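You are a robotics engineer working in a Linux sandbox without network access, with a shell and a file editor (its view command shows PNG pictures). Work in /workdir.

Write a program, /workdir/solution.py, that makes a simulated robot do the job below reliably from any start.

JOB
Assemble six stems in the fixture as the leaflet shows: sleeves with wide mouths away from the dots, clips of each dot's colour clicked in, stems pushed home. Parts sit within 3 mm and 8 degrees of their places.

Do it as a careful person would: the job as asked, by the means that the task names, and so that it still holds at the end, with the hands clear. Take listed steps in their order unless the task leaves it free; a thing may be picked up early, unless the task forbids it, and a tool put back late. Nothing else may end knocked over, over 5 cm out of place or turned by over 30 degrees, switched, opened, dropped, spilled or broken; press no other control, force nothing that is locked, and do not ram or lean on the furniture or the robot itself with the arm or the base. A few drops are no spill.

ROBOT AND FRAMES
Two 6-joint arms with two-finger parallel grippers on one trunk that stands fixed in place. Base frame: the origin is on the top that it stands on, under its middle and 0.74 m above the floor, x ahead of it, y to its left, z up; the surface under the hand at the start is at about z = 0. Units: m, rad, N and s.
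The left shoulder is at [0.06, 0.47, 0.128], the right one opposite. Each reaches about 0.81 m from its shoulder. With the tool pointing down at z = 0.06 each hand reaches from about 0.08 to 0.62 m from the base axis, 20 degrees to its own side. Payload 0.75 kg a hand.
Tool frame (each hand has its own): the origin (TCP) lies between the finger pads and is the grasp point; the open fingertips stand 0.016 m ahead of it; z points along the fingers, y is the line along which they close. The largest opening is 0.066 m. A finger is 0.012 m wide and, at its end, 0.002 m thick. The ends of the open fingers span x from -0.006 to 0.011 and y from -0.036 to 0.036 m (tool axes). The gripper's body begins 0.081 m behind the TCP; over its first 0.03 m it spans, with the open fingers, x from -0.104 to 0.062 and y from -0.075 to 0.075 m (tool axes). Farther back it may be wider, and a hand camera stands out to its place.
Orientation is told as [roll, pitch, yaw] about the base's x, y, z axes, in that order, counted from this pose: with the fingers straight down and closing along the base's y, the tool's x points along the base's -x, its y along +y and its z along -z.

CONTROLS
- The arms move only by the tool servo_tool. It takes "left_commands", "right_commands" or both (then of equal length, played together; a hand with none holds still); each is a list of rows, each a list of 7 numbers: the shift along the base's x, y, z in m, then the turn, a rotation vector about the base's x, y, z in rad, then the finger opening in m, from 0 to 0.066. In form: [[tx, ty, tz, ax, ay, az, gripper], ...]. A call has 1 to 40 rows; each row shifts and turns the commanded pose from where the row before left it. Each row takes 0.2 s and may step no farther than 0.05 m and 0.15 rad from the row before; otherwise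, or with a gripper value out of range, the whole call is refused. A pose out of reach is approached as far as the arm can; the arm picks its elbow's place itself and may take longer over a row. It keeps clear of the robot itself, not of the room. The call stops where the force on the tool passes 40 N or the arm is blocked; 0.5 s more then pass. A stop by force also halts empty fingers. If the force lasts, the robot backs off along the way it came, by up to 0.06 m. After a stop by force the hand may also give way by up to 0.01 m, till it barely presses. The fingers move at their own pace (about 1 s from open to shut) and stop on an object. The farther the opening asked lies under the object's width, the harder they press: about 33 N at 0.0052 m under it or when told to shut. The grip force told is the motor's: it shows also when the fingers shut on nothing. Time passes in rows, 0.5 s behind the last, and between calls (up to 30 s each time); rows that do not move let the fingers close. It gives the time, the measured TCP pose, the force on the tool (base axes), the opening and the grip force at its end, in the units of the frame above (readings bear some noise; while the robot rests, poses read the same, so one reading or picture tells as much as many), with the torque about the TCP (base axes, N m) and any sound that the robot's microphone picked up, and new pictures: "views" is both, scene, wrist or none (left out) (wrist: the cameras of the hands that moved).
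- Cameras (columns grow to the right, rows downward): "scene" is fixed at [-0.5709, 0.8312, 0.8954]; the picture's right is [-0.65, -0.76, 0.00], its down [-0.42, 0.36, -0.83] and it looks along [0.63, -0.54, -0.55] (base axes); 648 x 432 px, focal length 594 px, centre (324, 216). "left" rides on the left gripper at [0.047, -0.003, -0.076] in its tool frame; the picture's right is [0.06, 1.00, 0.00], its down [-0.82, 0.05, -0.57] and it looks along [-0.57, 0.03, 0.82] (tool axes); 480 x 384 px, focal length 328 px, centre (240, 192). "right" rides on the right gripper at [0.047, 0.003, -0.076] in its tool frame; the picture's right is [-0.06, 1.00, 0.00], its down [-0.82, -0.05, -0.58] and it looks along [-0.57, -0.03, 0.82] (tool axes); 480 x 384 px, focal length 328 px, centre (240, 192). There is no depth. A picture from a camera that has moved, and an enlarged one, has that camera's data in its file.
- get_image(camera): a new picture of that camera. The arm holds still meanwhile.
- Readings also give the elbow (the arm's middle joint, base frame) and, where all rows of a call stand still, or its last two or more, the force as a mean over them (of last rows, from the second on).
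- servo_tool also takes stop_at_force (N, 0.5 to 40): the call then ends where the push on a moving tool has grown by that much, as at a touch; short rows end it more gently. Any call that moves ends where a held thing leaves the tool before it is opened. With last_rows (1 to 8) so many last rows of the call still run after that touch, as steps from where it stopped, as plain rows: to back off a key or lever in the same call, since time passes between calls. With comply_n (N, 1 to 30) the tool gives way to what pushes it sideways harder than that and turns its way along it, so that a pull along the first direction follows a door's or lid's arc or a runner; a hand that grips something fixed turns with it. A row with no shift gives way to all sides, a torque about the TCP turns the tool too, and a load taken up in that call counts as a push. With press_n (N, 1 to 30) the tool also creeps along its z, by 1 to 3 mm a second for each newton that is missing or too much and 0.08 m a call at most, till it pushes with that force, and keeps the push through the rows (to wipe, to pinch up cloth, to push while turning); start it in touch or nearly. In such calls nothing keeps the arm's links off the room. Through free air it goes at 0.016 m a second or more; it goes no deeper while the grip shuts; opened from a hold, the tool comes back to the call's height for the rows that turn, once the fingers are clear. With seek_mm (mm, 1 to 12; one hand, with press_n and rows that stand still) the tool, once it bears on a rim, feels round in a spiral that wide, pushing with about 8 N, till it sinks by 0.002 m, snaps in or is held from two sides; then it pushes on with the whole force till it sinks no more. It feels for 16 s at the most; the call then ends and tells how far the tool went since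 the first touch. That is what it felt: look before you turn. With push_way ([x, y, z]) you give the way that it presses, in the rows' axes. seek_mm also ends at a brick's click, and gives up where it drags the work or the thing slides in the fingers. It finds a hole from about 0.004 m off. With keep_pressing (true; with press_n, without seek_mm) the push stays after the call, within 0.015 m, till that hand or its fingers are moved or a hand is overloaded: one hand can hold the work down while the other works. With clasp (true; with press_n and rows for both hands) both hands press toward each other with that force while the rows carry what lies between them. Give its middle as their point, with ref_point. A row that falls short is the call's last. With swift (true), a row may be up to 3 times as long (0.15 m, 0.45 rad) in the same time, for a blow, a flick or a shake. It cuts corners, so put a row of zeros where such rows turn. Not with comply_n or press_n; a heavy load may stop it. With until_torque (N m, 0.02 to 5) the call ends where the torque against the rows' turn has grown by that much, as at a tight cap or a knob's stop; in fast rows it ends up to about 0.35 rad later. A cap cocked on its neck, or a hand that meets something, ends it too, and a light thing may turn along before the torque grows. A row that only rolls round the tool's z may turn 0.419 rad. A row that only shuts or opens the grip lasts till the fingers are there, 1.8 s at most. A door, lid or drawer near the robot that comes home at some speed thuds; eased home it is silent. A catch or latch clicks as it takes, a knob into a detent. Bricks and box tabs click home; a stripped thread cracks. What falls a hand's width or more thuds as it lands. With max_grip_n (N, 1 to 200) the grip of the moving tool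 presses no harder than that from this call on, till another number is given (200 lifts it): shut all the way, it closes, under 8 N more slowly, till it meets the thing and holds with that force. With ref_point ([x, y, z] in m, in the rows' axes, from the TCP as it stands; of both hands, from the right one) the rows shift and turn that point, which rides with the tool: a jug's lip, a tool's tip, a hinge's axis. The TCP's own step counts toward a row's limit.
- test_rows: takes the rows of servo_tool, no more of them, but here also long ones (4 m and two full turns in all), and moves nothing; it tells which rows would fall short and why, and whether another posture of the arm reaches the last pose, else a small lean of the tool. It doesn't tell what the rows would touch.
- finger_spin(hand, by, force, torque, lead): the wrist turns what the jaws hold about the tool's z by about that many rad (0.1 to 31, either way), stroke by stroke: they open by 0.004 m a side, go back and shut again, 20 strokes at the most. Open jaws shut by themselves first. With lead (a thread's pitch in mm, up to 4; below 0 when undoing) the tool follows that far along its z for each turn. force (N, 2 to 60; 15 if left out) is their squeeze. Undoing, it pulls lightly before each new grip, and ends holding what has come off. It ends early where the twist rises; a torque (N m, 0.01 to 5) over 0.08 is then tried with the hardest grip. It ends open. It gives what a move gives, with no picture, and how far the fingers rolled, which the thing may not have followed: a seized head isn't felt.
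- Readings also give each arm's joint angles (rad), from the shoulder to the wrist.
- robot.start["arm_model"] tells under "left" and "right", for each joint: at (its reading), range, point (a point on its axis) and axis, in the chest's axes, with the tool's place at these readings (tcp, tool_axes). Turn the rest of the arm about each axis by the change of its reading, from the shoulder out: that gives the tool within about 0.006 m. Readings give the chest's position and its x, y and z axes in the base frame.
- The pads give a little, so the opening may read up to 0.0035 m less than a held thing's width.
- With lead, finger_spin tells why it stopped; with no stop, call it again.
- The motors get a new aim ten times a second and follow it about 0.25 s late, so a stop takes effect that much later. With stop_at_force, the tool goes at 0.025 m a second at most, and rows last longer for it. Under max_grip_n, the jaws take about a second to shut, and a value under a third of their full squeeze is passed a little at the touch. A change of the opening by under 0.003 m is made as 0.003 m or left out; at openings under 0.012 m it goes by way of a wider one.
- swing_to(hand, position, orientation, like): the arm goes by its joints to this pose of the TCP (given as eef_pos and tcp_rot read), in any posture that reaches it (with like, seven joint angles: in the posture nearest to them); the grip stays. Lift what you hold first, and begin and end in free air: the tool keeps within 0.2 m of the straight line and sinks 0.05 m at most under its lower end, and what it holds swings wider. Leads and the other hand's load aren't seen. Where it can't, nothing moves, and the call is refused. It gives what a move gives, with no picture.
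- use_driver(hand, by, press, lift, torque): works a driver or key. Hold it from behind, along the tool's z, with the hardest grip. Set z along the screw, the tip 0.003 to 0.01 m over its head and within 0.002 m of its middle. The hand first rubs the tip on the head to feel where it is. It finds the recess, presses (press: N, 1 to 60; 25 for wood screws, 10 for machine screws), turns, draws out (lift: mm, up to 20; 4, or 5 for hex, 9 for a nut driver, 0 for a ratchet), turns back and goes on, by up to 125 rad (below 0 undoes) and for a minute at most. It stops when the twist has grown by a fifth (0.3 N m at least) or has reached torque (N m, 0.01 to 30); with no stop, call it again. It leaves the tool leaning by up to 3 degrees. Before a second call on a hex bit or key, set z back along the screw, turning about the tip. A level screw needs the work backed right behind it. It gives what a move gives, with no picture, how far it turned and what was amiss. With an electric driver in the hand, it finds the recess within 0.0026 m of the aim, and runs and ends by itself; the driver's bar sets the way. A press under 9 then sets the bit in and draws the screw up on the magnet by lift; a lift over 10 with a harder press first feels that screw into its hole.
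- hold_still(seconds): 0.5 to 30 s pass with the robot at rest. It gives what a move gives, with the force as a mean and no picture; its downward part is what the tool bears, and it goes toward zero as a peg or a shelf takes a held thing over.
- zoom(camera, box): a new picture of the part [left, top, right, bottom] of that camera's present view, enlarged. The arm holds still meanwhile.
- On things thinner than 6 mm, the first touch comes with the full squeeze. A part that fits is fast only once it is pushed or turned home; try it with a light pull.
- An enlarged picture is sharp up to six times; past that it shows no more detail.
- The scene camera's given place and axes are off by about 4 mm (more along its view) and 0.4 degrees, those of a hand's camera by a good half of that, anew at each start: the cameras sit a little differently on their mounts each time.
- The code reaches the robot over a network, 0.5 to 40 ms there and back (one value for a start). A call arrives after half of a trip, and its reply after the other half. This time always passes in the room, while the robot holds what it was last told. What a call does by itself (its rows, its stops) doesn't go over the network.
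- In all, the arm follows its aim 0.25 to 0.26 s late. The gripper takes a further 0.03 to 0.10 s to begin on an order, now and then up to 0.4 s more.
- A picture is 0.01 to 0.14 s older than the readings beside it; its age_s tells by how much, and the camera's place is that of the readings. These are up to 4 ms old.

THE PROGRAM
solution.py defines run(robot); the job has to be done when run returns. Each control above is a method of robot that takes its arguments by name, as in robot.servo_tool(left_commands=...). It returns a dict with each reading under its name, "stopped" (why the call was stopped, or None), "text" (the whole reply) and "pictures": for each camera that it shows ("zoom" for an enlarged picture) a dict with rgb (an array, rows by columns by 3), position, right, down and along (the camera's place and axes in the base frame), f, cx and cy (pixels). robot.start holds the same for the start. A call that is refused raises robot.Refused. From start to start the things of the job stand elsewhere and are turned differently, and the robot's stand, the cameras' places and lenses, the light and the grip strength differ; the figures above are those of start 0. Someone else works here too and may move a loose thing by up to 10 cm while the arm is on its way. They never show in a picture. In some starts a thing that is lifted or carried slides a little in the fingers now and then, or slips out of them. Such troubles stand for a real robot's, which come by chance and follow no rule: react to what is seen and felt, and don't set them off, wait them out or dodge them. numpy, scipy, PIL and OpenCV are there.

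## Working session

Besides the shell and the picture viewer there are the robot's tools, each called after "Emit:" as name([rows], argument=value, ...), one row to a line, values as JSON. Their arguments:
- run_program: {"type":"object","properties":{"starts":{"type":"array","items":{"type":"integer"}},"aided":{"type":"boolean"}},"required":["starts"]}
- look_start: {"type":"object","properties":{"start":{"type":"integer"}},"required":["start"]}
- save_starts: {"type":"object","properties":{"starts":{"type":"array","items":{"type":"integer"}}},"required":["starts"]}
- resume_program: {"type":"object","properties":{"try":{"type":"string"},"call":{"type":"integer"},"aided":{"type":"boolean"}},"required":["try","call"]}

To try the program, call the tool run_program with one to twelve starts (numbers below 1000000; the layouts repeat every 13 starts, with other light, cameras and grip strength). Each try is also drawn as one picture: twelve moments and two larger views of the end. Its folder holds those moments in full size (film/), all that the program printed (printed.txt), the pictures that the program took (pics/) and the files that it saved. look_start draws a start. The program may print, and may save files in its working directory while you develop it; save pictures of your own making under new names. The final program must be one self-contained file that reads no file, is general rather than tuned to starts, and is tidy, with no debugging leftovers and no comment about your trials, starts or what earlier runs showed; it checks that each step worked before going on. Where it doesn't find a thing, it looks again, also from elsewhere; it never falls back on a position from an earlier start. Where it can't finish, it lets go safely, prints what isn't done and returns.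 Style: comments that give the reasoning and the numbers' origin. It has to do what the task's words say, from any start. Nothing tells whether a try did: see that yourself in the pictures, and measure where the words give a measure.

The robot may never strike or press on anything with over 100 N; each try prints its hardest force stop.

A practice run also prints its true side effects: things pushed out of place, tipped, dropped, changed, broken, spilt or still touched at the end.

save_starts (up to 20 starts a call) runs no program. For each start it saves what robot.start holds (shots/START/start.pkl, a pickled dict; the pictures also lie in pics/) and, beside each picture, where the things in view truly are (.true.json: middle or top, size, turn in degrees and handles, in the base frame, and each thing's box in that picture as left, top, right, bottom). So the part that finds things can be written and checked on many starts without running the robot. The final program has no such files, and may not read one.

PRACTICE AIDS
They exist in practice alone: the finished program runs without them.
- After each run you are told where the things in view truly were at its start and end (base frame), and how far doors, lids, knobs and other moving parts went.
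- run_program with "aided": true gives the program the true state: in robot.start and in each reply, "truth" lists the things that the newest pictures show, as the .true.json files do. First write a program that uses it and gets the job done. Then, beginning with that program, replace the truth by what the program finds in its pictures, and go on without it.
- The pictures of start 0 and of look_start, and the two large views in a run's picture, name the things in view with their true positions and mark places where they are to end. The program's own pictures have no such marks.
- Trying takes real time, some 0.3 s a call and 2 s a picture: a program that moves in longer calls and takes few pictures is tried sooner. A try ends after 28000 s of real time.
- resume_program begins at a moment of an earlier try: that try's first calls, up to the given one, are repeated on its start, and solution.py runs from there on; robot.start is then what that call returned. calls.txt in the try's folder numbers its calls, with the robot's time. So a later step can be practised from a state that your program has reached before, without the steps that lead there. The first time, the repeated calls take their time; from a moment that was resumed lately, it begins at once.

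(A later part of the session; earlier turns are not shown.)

```bash
cd /workdir; wc -l dev/p*.py; cat dev/mk.sh; cat dev/p4_arm.py
```

```text
  165 dev/p1_geom.py
  245 dev/p2_vision.py
  154 dev/p3_shapes.py
  345 dev/p4_arm.py
  312 dev/p5_plan.py
  583 dev/p6_job.py
   69 dev/parts.py
 1873 total
#!/bin/bash
cd /workdir; cat dev/p1_geom.py dev/p2_vision.py dev/p3_shapes.py dev/p4_arm.py dev/p5_plan.py dev/p6_job.py $(for f in "$@"; do echo dev/$f.py; done) > solution.py; python3 -m py_compile solution.py

# ----------------------------------------------------------------------------- the arms
# The hand's frame has the tool's axes, with its origin between the fingertips.

FINGERTIPS = shift(3.8, 0, 16)
MOUNTS = {      # the cameras in the hand's frame, from the robot's description
    "left": shift(43.2, -2.76, -91.5) @ turn(*np.array([-28.1, -26.43, 83.63]) * DEG),
    "right": shift(43.2, 2.76, -91.5) @ turn(*np.array([-26.86, -28.55, 90.23]) * DEG)}
JOINTS = [0, 1, 3, 4, 5, 6]     # of the seven readings; the third is a dummy
SWING = (-1.13, 1.35)           # rad; beyond these test_rows says that the arm would meet the body

GAINS = np.array([80, 230, 230, 50, 50, 26]) * 1e3   # N mm / rad; the joints' stiffness
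SLACK = np.array([4, 12, 8, 1.5, 3, 4]) * 1e-3      # rad; most of each joint's dead band by friction

# The readings are off by several degrees and millimetres. A Kalman filter learns why from
# every picture of a known thing. Its parts, with their standard deviations beforehand:
OFFSETS, SAG, WRIST, STAND, LOCAL = slice(0, 6), slice(6, 8), slice(8, 14), slice(14, 20), slice(20, 26)
DOUBT = np.r_[np.array([1.5, 1, 1, 2.5, 2.5, 2.5]) * DEG,    # each joint's zero
              np.array([1.0, 1.0]) * DEG,                    # shoulder and elbow at full stretch
              spread(2, 2, 2, 1, 1, 1),                      # the hand on its wrist
              spread(1, 1, 2, 0.1, 0.1, 0.1),                # the arm's base in the world
              spread(0.6, 0.6, 0.8, 0.15, 0.15, 0.15)]       # the rest, which varies with posture

ENOUGH = 0.45       # a thing that is there scores 0.55 or more, a chance fit under 0.4

Sighting = namedtuple("Sighting", "pose score whole merit state doubt")


class Mishap(Exception):
    """A step did not go as planned; it may be tried again."""


def hand_pose(x=0.0, y=0.0, z=0.0, yaw=0.0, pitch=0.0, roll=0.0):
    """Fingers down, the camera looking along `yaw`; a positive pitch tips its view down."""
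    return shift(x, y, z) @ turn(z=yaw) @ turn(y=pitch) @ turn(x=roll) @ pose(DOWN)


def split(step, pace):
    """A twist as rows of at most `pace` mm; none if it is next to nothing."""
    count = int(np.ceil(max(norm(step[:3]) / pace, norm(step[3:]) / 0.1) - 1e-3))
    return [step / max(count, 1)] * count


class Arm:
    def __init__(self, robot, side):
        self.robot, self.side = robot, side
        model, chest = robot.start["arm_model"][side], np.array(robot.start["chest position"])
        self.axes = np.array([np.array(model["axis"][j]) / norm(model["axis"][j]) for j in JOINTS])
        self.pivots = (np.array(model["point"])[JOINTS] + chest) * 1000
        self.limits = np.vstack([SWING, np.array(model["range"])[JOINTS[1:]]])
        self.home_q = np.array(model["at"])[JOINTS]
        self.home = axes_pose(model["tool_axes"], (np.array(model["tcp"]) + chest) * 1000)
        self.wrist = apply(inv(self.home @ FINGERTIPS), self.pivots[4])     # in the hand's frame
        self.mount = MOUNTS[side]
        self.lens = None                    # any whole picture of this camera
        self.base = np.eye(4)               # the robot's base frame in the world
        self.state, self.doubt = np.zeros(26), np.diag(DOUBT ** 2)
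        self.opening = 66.0                 # as last ordered
        self.q = self.home_q
        self.lead = np.zeros(6)             # how far each joint's aim is ahead of the joint
        self.load = None                    # the part between the fingers,
        self.held = self.grasp = None       # its pose in the hand's frame, how it was taken,
        self.troubles = 0                   # and the mishaps since
        self.sounds = ""
        self._note(robot.start)

    # ---- where the hand is

    def _note(self, reply):
        side = self.side
        q = np.array(reply[side + "_joint angles"])[JOINTS]
        # What the model can't explain fades over about half a radian of joint travel.
        keep = np.ones(26)
        keep[LOCAL] = np.exp(-norm(q - self.q) / 0.6)
        self.state = self.state * keep
        self.doubt = self.doubt * np.outer(keep, keep) + np.diag((1 - keep ** 2) * DOUBT ** 2)
        self.q = q
        R = Rotation.from_euler("xyz", reply[side + "_tcp_rot"]).as_matrix() @ DOWN
        # The pose is read more finely than the joints, so the difference is carried along.
        self.finer = gap(self._chain(q)[0], pose(R, np.array(reply[side + "_eef_pos"]) * 1000))
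        self.width = reply[side + "_gripper_width"] * 1000
        self.force = self.base[:3, :3] @ reply[side + "_force"]

    def _chain(self, q):
        """The tool's pose in the base frame for these joint angles, and its Jacobian."""
        R, p, axes, pivots = np.eye(3), np.zeros(3), [], []
        for axis, pivot, angle in zip(self.axes, self.pivots, q - self.home_q):
            axes.append(R @ axis)
            pivots.append(R @ pivot + p)
            R = R @ cv2.Rodrigues(axis * angle)[0]
            p = pivots[-1] - R @ pivot
        tool = pose(R, p) @ self.home
        return tool, np.vstack([np.cross(axes, tool[:3, 3] - pivots).T, np.transpose(axes)])

    def _true(self, q, state):
        """The hand's pose in the world when the joints read q."""
        bent = q + state[OFFSETS]
        bent[1:3] -= state[SAG] * self._chain(q)[1][2, 1:3] / 600      # by the weight's lever
        tool = nudge(self._chain(bent)[0], self.finer)
        return nudge(untwist(state[STAND]) @ self.base @ tool @ FINGERTIPS @ untwist(state[WRIST]), state[LOCAL])

    @property
    def hand(self):
        return self._true(self.q, self.state)

    @property
    def camera(self):
        return self.hand @ self.mount

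    def links(self, q):
        """Points inside the forearm in the world, from the wrist to both sides of the elbow's
        wide housing (300 mm from the shoulder, straight up when that joint reads 0)."""
        swing = pose(None, self.pivots[1]) @ turn(z=q[0] * self.axes[0, 2])
        elbow = apply(swing @ turn(y=q[1]), [(0, -30, 300), (0, 30, 300)])
        wrist = apply(self._chain(q)[0] @ FINGERTIPS, self.wrist)
        return apply(self.base, np.vstack(np.linspace(elbow, wrist, 6)))

    def anchor(self, base, loose):
        """Move the world's origin: the robot's base frame lies at this pose in it, this surely."""
        self.base = base
        self.doubt[STAND, STAND] += np.diag(loose ** 2)

    def joints_for(self, hand, near=None):
        """The joint readings that put the hand at this pose, or None. Without `near`, the
        search starts with the elbow up and the wrist's last joint in mid range."""
        q = near
        if near is None:
            here = apply(inv(self.base) @ hand, self.wrist) - self.pivots[1]
            q = np.array([np.arctan2(here[1], here[0]) * self.axes[0, 2], 0.3, 1.5, 0, 1.35, 0])
            if not SWING[0] - 0.15 < q[0] < SWING[1] + 0.15:
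                return None
            q[5] = twist(inv(self._true(q, self.state)) @ hand)[5] * np.sign(self.axes[5] @ self.home[:3, 2])
        for _ in range(25):
            error = gap(inv(self.base) @ self._true(q, self.state) @ inv(FINGERTIPS), inv(self.base) @ hand @ inv(FINGERTIPS))
            if norm(error[:3]) < 0.03 and norm(error[3:]) < 2e-4:
                q = np.r_[q[:5], np.angle(np.exp(1j * q[5]))]
                return q if (q > self.limits[:, 0]).all() and (q < self.limits[:, 1]).all() else None
            step = np.linalg.solve(self._chain(q + self.state[OFFSETS])[1], error)
            q = q + step / max(1, np.abs(step).max() / 0.4)
            if q[2] < 0.1:      # the elbow is straight: out of reach
                return None
        return None

    # ---- looking

    def picture(self, point=None):
        """The camera's whole view, or enlarged about a point as if that were 100 mm away."""
        if point is None:
            picture = Picture(self.robot.get_image(camera=self.side)["pictures"][self.side])
        else:
            point = apply(inv(self.camera), point)
            half = self.lens.size / 2 / np.clip(point[2] / 100, 1.1, 5)
            middle = np.clip(self.lens.project(point), half, self.lens.size - half)
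            box = [int(round(edge)) for edge in (*(middle - half), *(middle + half))]
            picture = Picture(self.robot.zoom(camera=self.side, box=box)["pictures"]["zoom"])
        for polygon in finger_shadows(self.width):
            picture.cover(apply(inv(self.mount), polygon))
        return picture

    def find_mount(self):
        """The camera sits a little differently each time; the open fingers show how."""
        picture = self.lens = Picture(self.robot.get_image(camera=self.side)["pictures"][self.side])
        match = Match(picture, finger_shape(self.width), inv(MOUNTS[self.side]),
                      np.diag(spread(2.5, 2, 3, 0.3, 0.3, 0.3) ** 2))
        if match.score > 0.6:
            self.mount = inv(match.pose)
        return match.score > 0.6

    def sight(self, picture, shape, guess, loose, blockers=(), rest=np.eye(4)):
        """Match a thing near the guess (a pose in the world; `loose` is its spread), from
        which it stands off by `rest`. The difference is shared between the thing and the
        filter, by how unsure each is."""
        def seen(x):
            return inv(self._true(self.q, self.state + x[:26]) @ self.mount) @ guess @ untwist(x[26:]) @ rest
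        expected = seen(np.zeros(32))
        slopes = np.array([twist(inv(expected) @ seen(d)) for d in np.eye(32) * 1e-4]).T / 1e-4
        doubt = block_diag(self.doubt, np.diag(loose ** 2))
        joint = slopes @ doubt @ slopes.T + np.diag(spread(0.1, 0.1, 0.1, 0.03, 0.03, 0.03) ** 2)
        view = inv(self.camera)
        match = Match(picture, shape, expected, joint, [(s, view @ T) for s, T in blockers])
        gain, x = doubt @ slopes.T @ np.linalg.inv(joint), np.zeros(32)
        for _ in range(3):
            x = gain @ (twist(inv(seen(x)) @ match.pose) + slopes @ x)
        shrink = match.information @ np.linalg.inv(np.eye(6) + joint @ match.information)
        return Sighting(guess @ untwist(x[26:]) @ rest, match.score * (match.seen >= 25), match.whole, max(match.merit, 0),
                        self.state + x[:26], (doubt - doubt @ slopes.T @ shrink @ slopes @ doubt)[:26, :26])

    def believe(self, sighting):
        """The thing's pose in the world, or None. If it is there, the filter learns from it."""
        if sighting.score < ENOUGH:
            return None
        self.state, self.doubt = sighting.state, sighting.doubt
        self.base, self.state[STAND] = untwist(self.state[STAND]) @ self.base, 0
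        return sighting.pose

    def locate(self, picture, shape, guesses, loose, blockers=()):
        return self.believe(max((self.sight(picture, shape, guess, loose, blockers) for guess in guesses), key=lambda s: s.merit))

    def locate_held(self, picture, shape, guess, loose):
        """The same for a thing between the fingers; poses are in the hand's frame. It pivots
        about the pads. If that fits clearly better, it has slid down or tipped thrice as far."""
        lever = np.eye(6)
        lever[:3, 3:] = np.cross(inv(guess)[:3, 3] * (1, 0, 0), np.eye(3)).T
        tight, wide = (Match(picture, shape, inv(self.mount) @ guess, lever @ np.diag((loose * (1, 1, s, 1, s, 1)) ** 2) @ lever.T)
                       for s in (1, 3))
        match = wide if wide.merit > 1.1 * tight.merit else tight
        return self.mount @ match.pose if match.score >= ENOUGH - 0.05 and match.seen >= 20 else None

    def follow_tip(self, picture):
        """A stem may have tipped in the fingers, which shows at its far end alone. So raise its
        model about the pads until the top of the tip leaves the stem's colour, which at this
        grazing angle pales to that of wood."""
        pads = shift(inv(self.held)[0, 3])
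        for pitch in np.arange(15, -20, -0.2) * DEG:
            held = self.held @ pads @ turn(y=pitch) @ inv(pads)
            top = apply(inv(self.mount) @ held, [(106.5, y, 4.3) for y in (-2, 0, 2)])
            if picture.share("orange", top) + picture.share("wood", top) == 0:
                return held
        return self.held

    def aimed(self, hand, point):
        """This pose slid sideways until the point shows just short of the fingertips, in the
        part of the picture that the fingers leave free (5 to 25 degrees off the hand's z)."""
        eye, ray = apply(hand, self.mount[:3, 3]), hand[:3, :3] @ (-np.tan(17 * DEG), 0, 1)
        return shift(*(point - eye - ray * (point[2] - eye[2]) / ray[2])) @ hand

    # ---- moving

    def along(self, start, goal):
        """Hand poses and joints about every 40 mm or 0.25 rad of the way that `go` takes."""
        q0, q1 = self.joints_for(start), self.joints_for(goal)
        if q0 is None or q1 is None:
            yield goal, None
            return
        count, q = int(max(norm(gap(start, goal)[:3]) / 40, np.abs(q1 - q0).max() / 0.25)) + 1, q0
        for t in np.arange(1, count + 1) / count:
            hand = pose(self._true(q0 + t * (q1 - q0), self.state)[:3, :3], start[:3, 3] + t * gap(start, goal)[:3])
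            q = self.joints_for(hand, q)
            yield hand, q

    def _steps(self, q0, q1, pace):
        """A straight line for the tool, turned as the joints would turn it, so that the
        wrist goes round the way that it can. `pace` is in mm a row."""
        first, last = self._chain(q0)[0], self._chain(q1)[0]
        count = int(max(norm(last[:3, 3] - first[:3, 3]) / pace, np.abs(q1 - q0).max() / 0.2)) + 1
        while True:
            path = [pose(self._chain(q0 + t * (q1 - q0))[0][:3, :3], first[:3, 3] + t * (last[:3, 3] - first[:3, 3]))
                    for t in np.linspace(0, 1, count + 1)]
            steps = np.array([gap(a, b) for a, b in zip(path, path[1:])])
            if np.linalg.norm(steps[:, 3:], axis=1).max() < 0.14:       # the controls allow 0.15
                return steps
            count += 1 + count // 10

    def _send(self, steps):
        """Play these steps. What the joints don't follow of them is kept in mind as lead."""
        rows = [[*map(float, step[:3] / 1000), *map(float, step[3:]), self.opening / 1000] for step in steps]
        self.lead = self.lead + np.linalg.solve(self._chain(self.q)[1], np.sum(steps, 0))
        for i in range(0, len(rows), 40):
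            before = self.q
            reply = self.robot.servo_tool(**{self.side + "_commands": rows[i:i + 40]}, views="none")
            self._note(reply)
            self.sounds += str(reply.get("heard") or "")
            self.lead -= self.q - before
            if reply["stopped"]:
                self.lead = np.zeros(6)
                self.check_grip()
                raise Mishap(f"the {self.side} arm was stopped")

    def go(self, hand, pace=45.0, touching=False):
        """Move by the difference between where the hand is and this pose. A joint that turns
        back first gets its dead band on top, or the hand would swerve by several mm. In free
        air, what is then still missing is put down to gravity; in touch it is strain, which
        the next move takes off again."""
        before = self.q
        q = self.joints_for(hand, before if norm(gap(self.hand, hand)[3:]) < 0.5 else None)
        if q is None:
            raise Mishap(f"the {self.side} arm can't reach")
        steps = self._steps(before, q, pace)
        first, last = self._chain(before)[1], self._chain(q)[1]
        going, ending = (np.linalg.solve(J, step) * len(steps) for J, step in ((first, steps[0]), (last, steps[-1])))
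        early = np.where(np.abs(going) > 0.002, np.sign(going) * SLACK, np.clip(self.lead, -SLACK, SLACK))
        late = np.where(np.abs(ending) > 0.02, np.sign(ending) * SLACK, early)
        self._send([*split(first @ (early - self.lead), 25), *steps, *split(last @ (late - early), 25)])
        if not touching:
            self.lead = np.where(np.abs(self.q - before) > 0.005, late, np.clip(self.lead, -SLACK, SLACK))
        if norm(gap(self.hand, hand)[:3]) > 30:
            raise Mishap(f"the {self.side} arm did not get there")

    def relax(self):
        """Take off all strain, lest the hand spring aside when the fingers open."""
        self._send(split(self._chain(self.q)[1] @ -self.lead, 25))

    def sink(self, hand, pace=4.0, touching=False):
        """A short, nearly vertical move. The wrist takes out the level error by tilting the hand
        a fraction of a degree, so that the big joints with their wide dead bands need not turn back."""
        now, upright = apply(self.hand, self.wrist), apply(hand, self.wrist)
        tilt = np.cross(upright - hand[:3, 3], (now - upright) * (1, 1, 0)) / norm(self.wrist) ** 2
        self.go(nudge(hand, np.r_[0, 0, 0, tilt * min(1, 1.2 * DEG / (norm(tilt) + 1e-9))]), pace, touching)

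    def settle(self, hand, within, tries=4):
        """Soft joints with friction stop a millimetre or so off, so go again until the hand is
        close enough. `within` holds the tolerances across the table and in height."""
        for _ in range(tries):
            error = gap(self.hand, hand)
            if norm(error[:2]) < within[0] and abs(error[2]) < within[1]:
                return
            # A height that is good enough is left alone.
            self.sink(shift(z=-error[2] * (abs(error[2]) < within[1])) @ hand, 8)

    def feel(self, way, distance, step=3.0):
        """Advance in steps until the hand lags 2.5 mm behind them, and take the lag back.
        The force readings are too full of friction to tell a light touch. True if it touched."""
        start, ordered = self.hand[:3, 3], 0.0
        while ordered < distance:
            self._send([np.r_[self.base[:3, :3].T @ way * step, 0, 0, 0]])
            ordered += step
            lag = ordered - (self.hand[:3, 3] - start) @ way
            if lag > 2.5:
                self._send([np.r_[self.base[:3, :3].T @ way * -lag, 0, 0, 0]])
                return True
        return False

    def lean(self, force):
        """Push with this much more force, until the next `go`. The arm is five times softer
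        sideways than outwards, so each joint is wound up by its own share of the load."""
        J = self._chain(self.q)[1]
        force = self.base[:3, :3].T @ force
        lever = (self._chain(self.q)[0] @ FINGERTIPS)[:3, 3] - self._chain(self.q)[0][:3, 3]
        self._send(split(J @ (J.T @ np.r_[force, np.cross(lever, force)] / GAINS), 8))

    def grip(self, opening):
        """Open or shut. A row that only changes the grip lasts until the fingers are there."""
        self.opening = float(opening)
        self._send(np.zeros((1, 6)))

    def take(self, part, held, grasp):
        self.load, self.held, self.grasp, self.troubles = part, held, grasp, 0

    @property
    def holding(self):
        return self.width > 4       # half of the thinnest part

    def check_grip(self):
        if self.load and not self.holding:
            raise Mishap(f"the {self.load.kind.name} has slipped out")
```

```bash
cd /workdir; cat dev/p5_plan.py
```

```text
# ----------------------------------------------------------------------------- planning

CRUISE = 90.0       # fingertips in transit: 30 mm over the filled fixture, for load and sag
OWN_SIDE = 590.0    # the table's half width; a wall or other furniture stands beyond
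FAR_SIDE = 320.0    # the other arm waits beyond this

# The outside of the hand is a cross: the fingers' rail, a bracket ahead and the camera behind.
BODY = np.array([(x, y, z) for x in (-30, 25) for y in (-75, -38, 0, 38, 75) for z in (-90, -115)]
                + [(x, y, z) for x, z in ((-108, -105), (-108, -150), (-70, -105), (58, -97)) for y in (-24, 24)]
                + [(x, y, z) for x in (-30, 30) for y in (-35, 35) for z in (-180, -235)], float)


class Kind(namedtuple("Kind", "name shape length width rests opening gripped depth spots ends pitches spare_spots rolls")):
    """The size is that of a part's patch of colour, `rests` are the poses in which it can lie on
    a floor (upright first), `gripped` is what the fingers read on it. They take it at one of the
    `spots` along it, their lowest corner `depth` under its axis, at one of the `pitches`. Just
    to move it, any of the `spare_spots` and `rolls` will do."""

    def fits(self, width):
        return abs(width - self.gripped) < 2


# The hand's pose is in the part's `frame`. Only a square grasp serves for fitting.
Grasp = namedtuple("Grasp", "cost hand opening square")
NO_GRASP = Grasp(np.inf, None, None, False)


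def rests(*poses):
    return [shift(z=height) @ turn(z=yaw * DEG) @ turn(roll * DEG, pitch * DEG) for height, roll, pitch, yaw in poses]


# A sleeve is taken between its lugs. It can also lie on a lug, or on its pocket.
SLEEVE = Kind("sleeve", sleeve_shape(), 96, 20,
              rests((SLEEVE_AXIS, 0, 0, 0), (SLEEVE_AXIS, 180, 0, 0),
                    *((z, s * roll, 0, 0) for z, roll in ((13.2, 42), (17, 90), (13.2, 138)) for s in (-1, 1))),
              42, 28.1, 6.0, (1.6,), (0, 180), (0, -8, 8, -16, 16, -23, 23, -30, 30), (1.6, -34, 41), (0, 10, 36, 45))
# A clip is taken as low as the pocket's rails allow. It can lie on any of its sides.
CLIPS = {colour: Kind(colour + " clip", clip_shape(colour), 16, 10,
                      rests((CLIP_MIDDLE, 0, 0, 0), (4, 180, 0, 0), (5.4, 90, 0, 0), (5.4, -90, 0, 0), (8.5, 0, -90, 0), (8.5, 0, 90, 0)),
                      24, 10.3, 2.0, (0,), (0, 180), SLEEVE.pitches, (0,), (0, 10, 20)) for colour in ("red", "green", "blue")}
# A stem is taken behind its middle, leaning back, so that the camera sees the tip ahead.
STEM = Kind("stem", stem_shape(), 210, 7, rests((STEM_AXIS, 0, 0, 0)),
            26, 8.0, 4.0, (-50, -30, -12), (0,), (-12, -18, -9, -6, -24), (-12, -55, 35, 85), (0, 10, 20))

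# The normals of the flats that the pads line up with: every 45 degrees round a part, and its ends.
FLATS = np.array([(0, np.cos(a), np.sin(a)) for a in np.arange(8) * 45 * DEG] + [(1, 0, 0), (-1, 0, 0)])


class Part:
    """A part rests on a level floor at this height, or, if that is None, is perched anyhow."""

    def __init__(self, kind, place, floor=None, score=1.0):
        self.kind, self.floor, self.score = kind, floor, score
        self.handled = False
        self.put(place)

    def put(self, place):
        self.rest = max(self.kind.rests, key=lambda rest: round(rest[2, :3] @ place[2, :3], 6))
        self.ground = level(place @ inv(self.rest), self.floor)
        self.pose = place if self.floor is None else self.ground @ self.rest
        # Grasps are planned in a level frame at its middle, but follow a long perched part's slant.
        self.frame = pose(self.ground[:3, :3], self.pose[:3, 3])
        if self.floor is None and not self.small and place[2, 2] > np.cos(35 * DEG):
            self.rest, self.frame = self.kind.rests[0], place

    @property
    def upright(self):
        return self.rest is self.kind.rests[0]

    @property
    def small(self):
        return self.kind.length < 30

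    @property
    def block(self):
        half = np.array([self.kind.length / 2 + 3, 0.7 * self.kind.width, 0.65 * self.kind.width])
        return self.pose, -half, half


def fingers(opening):
    """Points on the outside of the fingers, in the hand's frame."""
    outline = ((-5, 1.8, 0), (5, 1.8, 0), (-9, 4, -12), (7, 7, -12), (10, 13, -25), (14, 21, -44), (-23, 5, -50))
    return np.array([(x, s * (opening / 2 + y), z) for x, y, z in outline for s in (-1, 1)])


def clearance(points, blocks):
    """How far each point is from the nearest of these blocks: (pose, low corner, high corner)."""
    gaps = [np.full(len(points), np.inf)]
    for place, low, high in blocks:
        p = apply(inv(place), points)
        gaps.append(np.maximum(low - p, p - high).max(1))
    return np.min(gaps, 0)


def raised(hand, z):
    """The hand drawn back along its fingers up to this height."""
    return hand @ shift(z=max(z - hand[2, 3], 0) / hand[2, 2])


def grasp_pose(spot, end, pitch, depth, roll=0):
    """The hand in the part's frame. The fingertips are 10 mm wide, so a corner dips with
    pitch; they are set so that the slanting pads stay centred on the spot."""
    slant = np.sin(pitch * DEG)
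    return (shift(spot) @ turn(x=roll * DEG) @ turn(z=end * DEG)
            @ hand_pose(-(2 + 1.5 * depth) * slant, 0, 5 * abs(slant) - depth, 0, pitch * DEG))


def pinched(held):
    """Where a part ends up in the hand's frame once the pads have closed on it."""
    flat = FLATS[np.argmax(FLATS @ held[1, :3])]
    axis = np.cross(flat, held[1, :3])
    spot = shift(inv(held)[0, 3])
    held = held @ spot @ turn(*axis * np.arcsin(norm(axis)) / (norm(axis) + 1e-9))
    return shift(y=-held[1, 3]) @ held @ inv(spot)


def landing(kind, held):
    """The most upright rest in which a part held like this can be laid down with level
    jaws (off slanting ones it rolls), and with the hand's body off the table."""
    def merit(rest):
        hand = rest @ inv(held)
        return rest[2, 2] - 10 * max(abs(hand[2, 1]) - 0.3, 0) - max(10 - apply(hand, BODY)[:, 2].min(), 0) / 5
    return max(kind.rests, key=merit)


def makeshifts(kind):
    """Grasps that will do to move a part: anywhere along it, rolled, or shallow."""
    grasps = []
    for spot, end, pitch, roll, loss in product(kind.spare_spots, (0, 180), (0, -15, 15, -30, 28, -45),
                                                {s * roll for roll in kind.rolls for s in (-1, 1)}, (0, 0.1, 0.2, 0.3)):
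        cost = abs(spot) / 25 + abs(pitch) / 12 + abs(roll) / 6 + 20 * loss
        # Rolled, the lower finger is in the way of going deep, the more so the wider they open.
        grasps.append(Grasp(cost, grasp_pose(spot, end, pitch, kind.depth - loss * kind.width, roll),
                            kind.gripped + 8 if roll else kind.opening, False))
    return grasps


def rightings(part):
    """Grasps after which a tumbled part can be laid down more upright than it is."""
    if part.small:
        # The hand's body lets it pitch from -52 to 38 degrees: just a quarter turn. The
        # clip's closed sides are a better hold than its ends.
        hands = [turn(z=end * DEG) @ hand_pose(pitch=pitch * DEG) @ shift(z=-1.2) for end in range(0, 360, 90) for pitch in (-52, 38)]
        grasps = [Grasp(2 * abs(hand[:3, 1] @ part.rest[:3, 0]), hand, 28, False) for hand in hands]
    else:
        # From 33 degrees the pads turn a sleeve on to its next flat.
        grasps = [Grasp(abs(pitch) / 12, grasp_pose(1.6, end, pitch, 2, roll), 36, False)
                  for end in (0, 180) for pitch in (0, -15, 15) for roll in (-33, 33)]
    return [grasp for grasp in grasps
            if landing(part.kind, pinched(inv(part.frame @ grasp.hand) @ part.pose))[2, 2] > part.rest[2, 2] + 0.1]


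class Planner:
    """Chooses grasps, viewpoints and routes that the arms can reach without touching anything."""

    def __init__(self, arms):
        self.arms = arms
        # Upright cylinders in the base frame (centre, radius, top): the mast, which leans back,
        # and the arms' feet and turrets.
        self.columns = [((x, 0), radius, top) for x, radius, top in ((-10, 50, 65), (-10, 34, 135), (-25, 30, 250), (-70, 50, 2000))]
        self.columns += [(arm.pivots[0, :2], radius, top) for arm in arms for radius, top in ((100, 25), (88, 55), (75, 80), (55, 170))]
        self.room = []                      # blocks: the leaflet and the wall
        self.bench = []                     # the fixture and the clips' rack, where the fingers work
        self.loose = []                     # parts seen lying about

    def distances(self, arm, points, bench=True):
        """How far each of these points in the world is from the nearest fixed thing."""
        p, outwards = apply(inv(arm.base), points), points[:, 1] * np.sign(arm.pivots[0, 1])
        gaps = [OWN_SIDE - outwards, FAR_SIDE + outwards, clearance(points, self.room + (self.bench if bench else []))]
        gaps += [np.maximum(np.hypot(*(p[:, :2] - centre).T) - radius, p[:, 2] - top) for centre, radius, top in self.columns]
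        return np.min(gaps, 0)

    def neighbours(self, part):
        return self.bench + [other.block for other in self.loose if other is not part]

    def strain(self, arm, hand, q, load=(), working=False):
        """A cost for one pose: 0 if easy, growing near obstacles and the ends of the joints'
        ranges, infinite if unsafe. `load` holds points of a carried part in the hand's frame."""
        if q is None or q[2] < 0.5 or abs(q[5]) > 2.93:
            return np.inf
        body, tips = apply(hand, BODY), apply(hand, np.vstack([fingers(44), *load]))
        room = min(self.distances(arm, body).min(), body[:, 2].min() - 4,
                   clearance(body, [part.block for part in self.loose]).min(),
                   self.distances(arm, tips, not working).min(),
                   self.distances(arm, arm.links(q)).min() - 26)                # half a link's width
        if room < 6:
            return np.inf
        return (max(0, 25 - room) / 5 + 60 * max(0, q[0] - SWING[1] + 0.07) + 35 * max(0, 1.0 - q[2]) ** 2
                + 5 * max(0, abs(q[5]) - 2.6))

    def cost(self, arm, hands, working=True):
        """The worst strain among these poses."""
        worst = 0.0
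        for hand in hands:
            worst = max(worst, self.strain(arm, hand, arm.joints_for(hand), working=working))
            if worst == np.inf:
                break
        return worst

    def easiest(self, arm, hands):
        """The first of these poses that is easy, else the least hard."""
        return min(hands, key=lambda hand: max(self.cost(arm, [hand]), 3))

    def above(self, arm, hand):
        """Where the approach to this pose begins. That is at cruising height, but lower
        where the arm would be at full stretch or would lean back against the wall."""
        heights = [z for z in (CRUISE, 72, 55) if z > hand[2, 3] + 28] or [max(hand[2, 3], CRUISE)]
        costs = [self.cost(arm, [raised(hand, z)], False) + (CRUISE - z) / 12 for z in heights]
        return raised(hand, heights[np.argmin(costs)])

    def approach(self, arm, hand):
        """The cost of coming down to this pose."""
        if self.cost(arm, [hand]) == np.inf:
            return np.inf
        over = self.above(arm, hand)
        return self.cost(arm, [hand, over]) + (CRUISE - over[2, 3]) / 12

    def holds(self, kind, places):
        """For each arm, the square grasps with which it can hold a part at all these places and
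        see its front end (25 of the 30 degrees in view), each with what it costs more than its best."""
        holds = {}
        for arm in self.arms:
            grasps = []
            for spot, end, pitch in product(kind.spots, kind.ends, kind.pitches):
                hand = grasp_pose(spot, end, pitch, kind.depth)
                tip = apply(inv(hand @ arm.mount), (kind.length / 2 * np.cos(end * DEG), 0, 0))
                if tip[1] < tip[2] * np.tan(25 * DEG):
                    cost = (abs(pitch - kind.pitches[0]) + abs(spot - kind.spots[0])) / 8
                    grasps.append(Grasp(cost + self.cost(arm, [place @ hand for place in places]), hand, kind.opening, True))
            least = min(grasp.cost for grasp in grasps)
            holds[arm] = [grasp._replace(cost=grasp.cost - least) for grasp in grasps if grasp.cost < np.inf]
        return holds

    def grasp(self, part, grasps, limit=np.inf):
        """The best of these grasps (listed by arm) for a part as it lies, and its arm."""
        best, chosen = NO_GRASP, None
        for grasp, arm in sorted(((grasp, arm) for arm in grasps for grasp in grasps[arm]), key=lambda pair: pair[0].cost):
            if grasp.cost >= min(best.cost, limit):
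                break
            hand = part.frame @ grasp.hand
            tips = apply(hand, fingers(grasp.opening))
            if part.floor is None or (tips[:, 2].min() > 0 and clearance(tips, self.neighbours(part)).min() > 2):
                cost = grasp.cost + self.approach(arm, hand)
                if cost < min(best.cost, limit):
                    best, chosen = grasp._replace(cost=cost), arm
        return best, chosen

    def useful_grasp(self, part, holds, limit):
        """One of the holds for an upright part, else a grasp that rights it."""
        if part.upright:
            return self.grasp(part, holds, limit)
        return self.grasp(part, dict.fromkeys(self.arms, rightings(part) if part.floor is not None else []), limit + 3)

    def handy_spot(self, arm, holds):
        """The arm's load as it would lie in the nearest free place where it can be put down and
        taken up again with ease. None if there is none."""
        kind = arm.load.kind
        rest = landing(kind, arm.held)
        here = level(arm.hand @ arm.held @ inv(rest), 0)
        outline = list(product(np.linspace(-0.55, 0.55, 12) * kind.length, (-kind.width, 0, kind.width), [0]))
        moves = product(range(-420, 421, 35), range(-420, 421, 35), range(-150, 181, 30))
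        for x, y, yaw in sorted(moves, key=lambda move: np.hypot(move[0], move[1]) + abs(move[2])):
            part = Part(kind, shift(x, y) @ here @ turn(z=yaw * DEG) @ rest, 0)
            points, hand = apply(part.frame, outline), part.pose @ inv(arm.held)
            if (min(self.distances(arm, points).min(), clearance(points, self.neighbours(part)).min()) > 20
                    and clearance(apply(hand, fingers(kind.opening)), self.neighbours(part)).min() > 5
                    and apply(inv(arm.base), points)[:, 0].min() > 0 and self.approach(arm, hand) < 6
                    and self.useful_grasp(part, holds, 3)[1]):
                return part
        return None

    def viewpoint(self, arm, point, distance, yaws=range(0, 360, 30)):
        """A hand pose from which the camera looks at this point, as steeply as may be, or None."""
        best = (np.inf, None)
        for pitch in (15, 0, -15):
            for yaw in yaws:
                hand = hand_pose(0, 0, 0, yaw * DEG, pitch * DEG)
                hand = shift(*(point - apply(hand @ arm.mount, (0, 0, distance)))) @ hand
                q = arm.joints_for(hand)
                cost = self.strain(arm, hand, q)
                if cost < np.inf:
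                    best = min(best, (cost + (15 - pitch) / 10 + norm(q - arm.q) / 2, hand), key=lambda item: item[0])
        return best[1]

    def route(self, arm, goal):
        """Hand poses that lead to a goal in free air: up if need be, then straight across if
        that is free, else by way of one pose in the open in front of the arm's base."""
        load = []
        if arm.load:
            kind = arm.load.kind
            ends = product(np.linspace(-0.53, 0.53, 7) * kind.length, (-0.7 * kind.width, 0.7 * kind.width), [-0.6 * kind.width])
            load = [apply(arm.held, list(ends))]
        start = arm.hand
        if start[2, 3] < 50 or self.strain(arm, start, arm.q, load) == np.inf:
            start = self.above(arm, start)

        def free(a, b):
            return all(q is not None and (self.strain(arm, hand, q, load) < np.inf or norm(gap(hand, goal)[:3]) < 1)
                       for hand, q in arm.along(a, b))

        if free(start, goal):
            return [start, goal]
        inward = -np.sign(arm.pivots[0, 1])
        vias = [arm.base @ shift(*arm.pivots[0, :2]) @ turn(z=inward * swing * DEG) @ hand_pose(radius, 0, z, yaw * DEG)
                for swing, radius, z, yaw in product((15, 35, 55, 70), (260, 340, 420), (CRUISE, 180), range(-150, 151, 50))]
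        vias.sort(key=lambda via: sum(norm(d[:3]) + 60 * norm(d[3:]) for d in (gap(start, via), gap(via, goal))))
        for via in vias:
            if self.strain(arm, via, arm.joints_for(via), load) < np.inf and free(start, via) and free(via, goal):
                return [start, via, goal]
        raise Mishap(f"the {arm.side} arm finds no free way")
```

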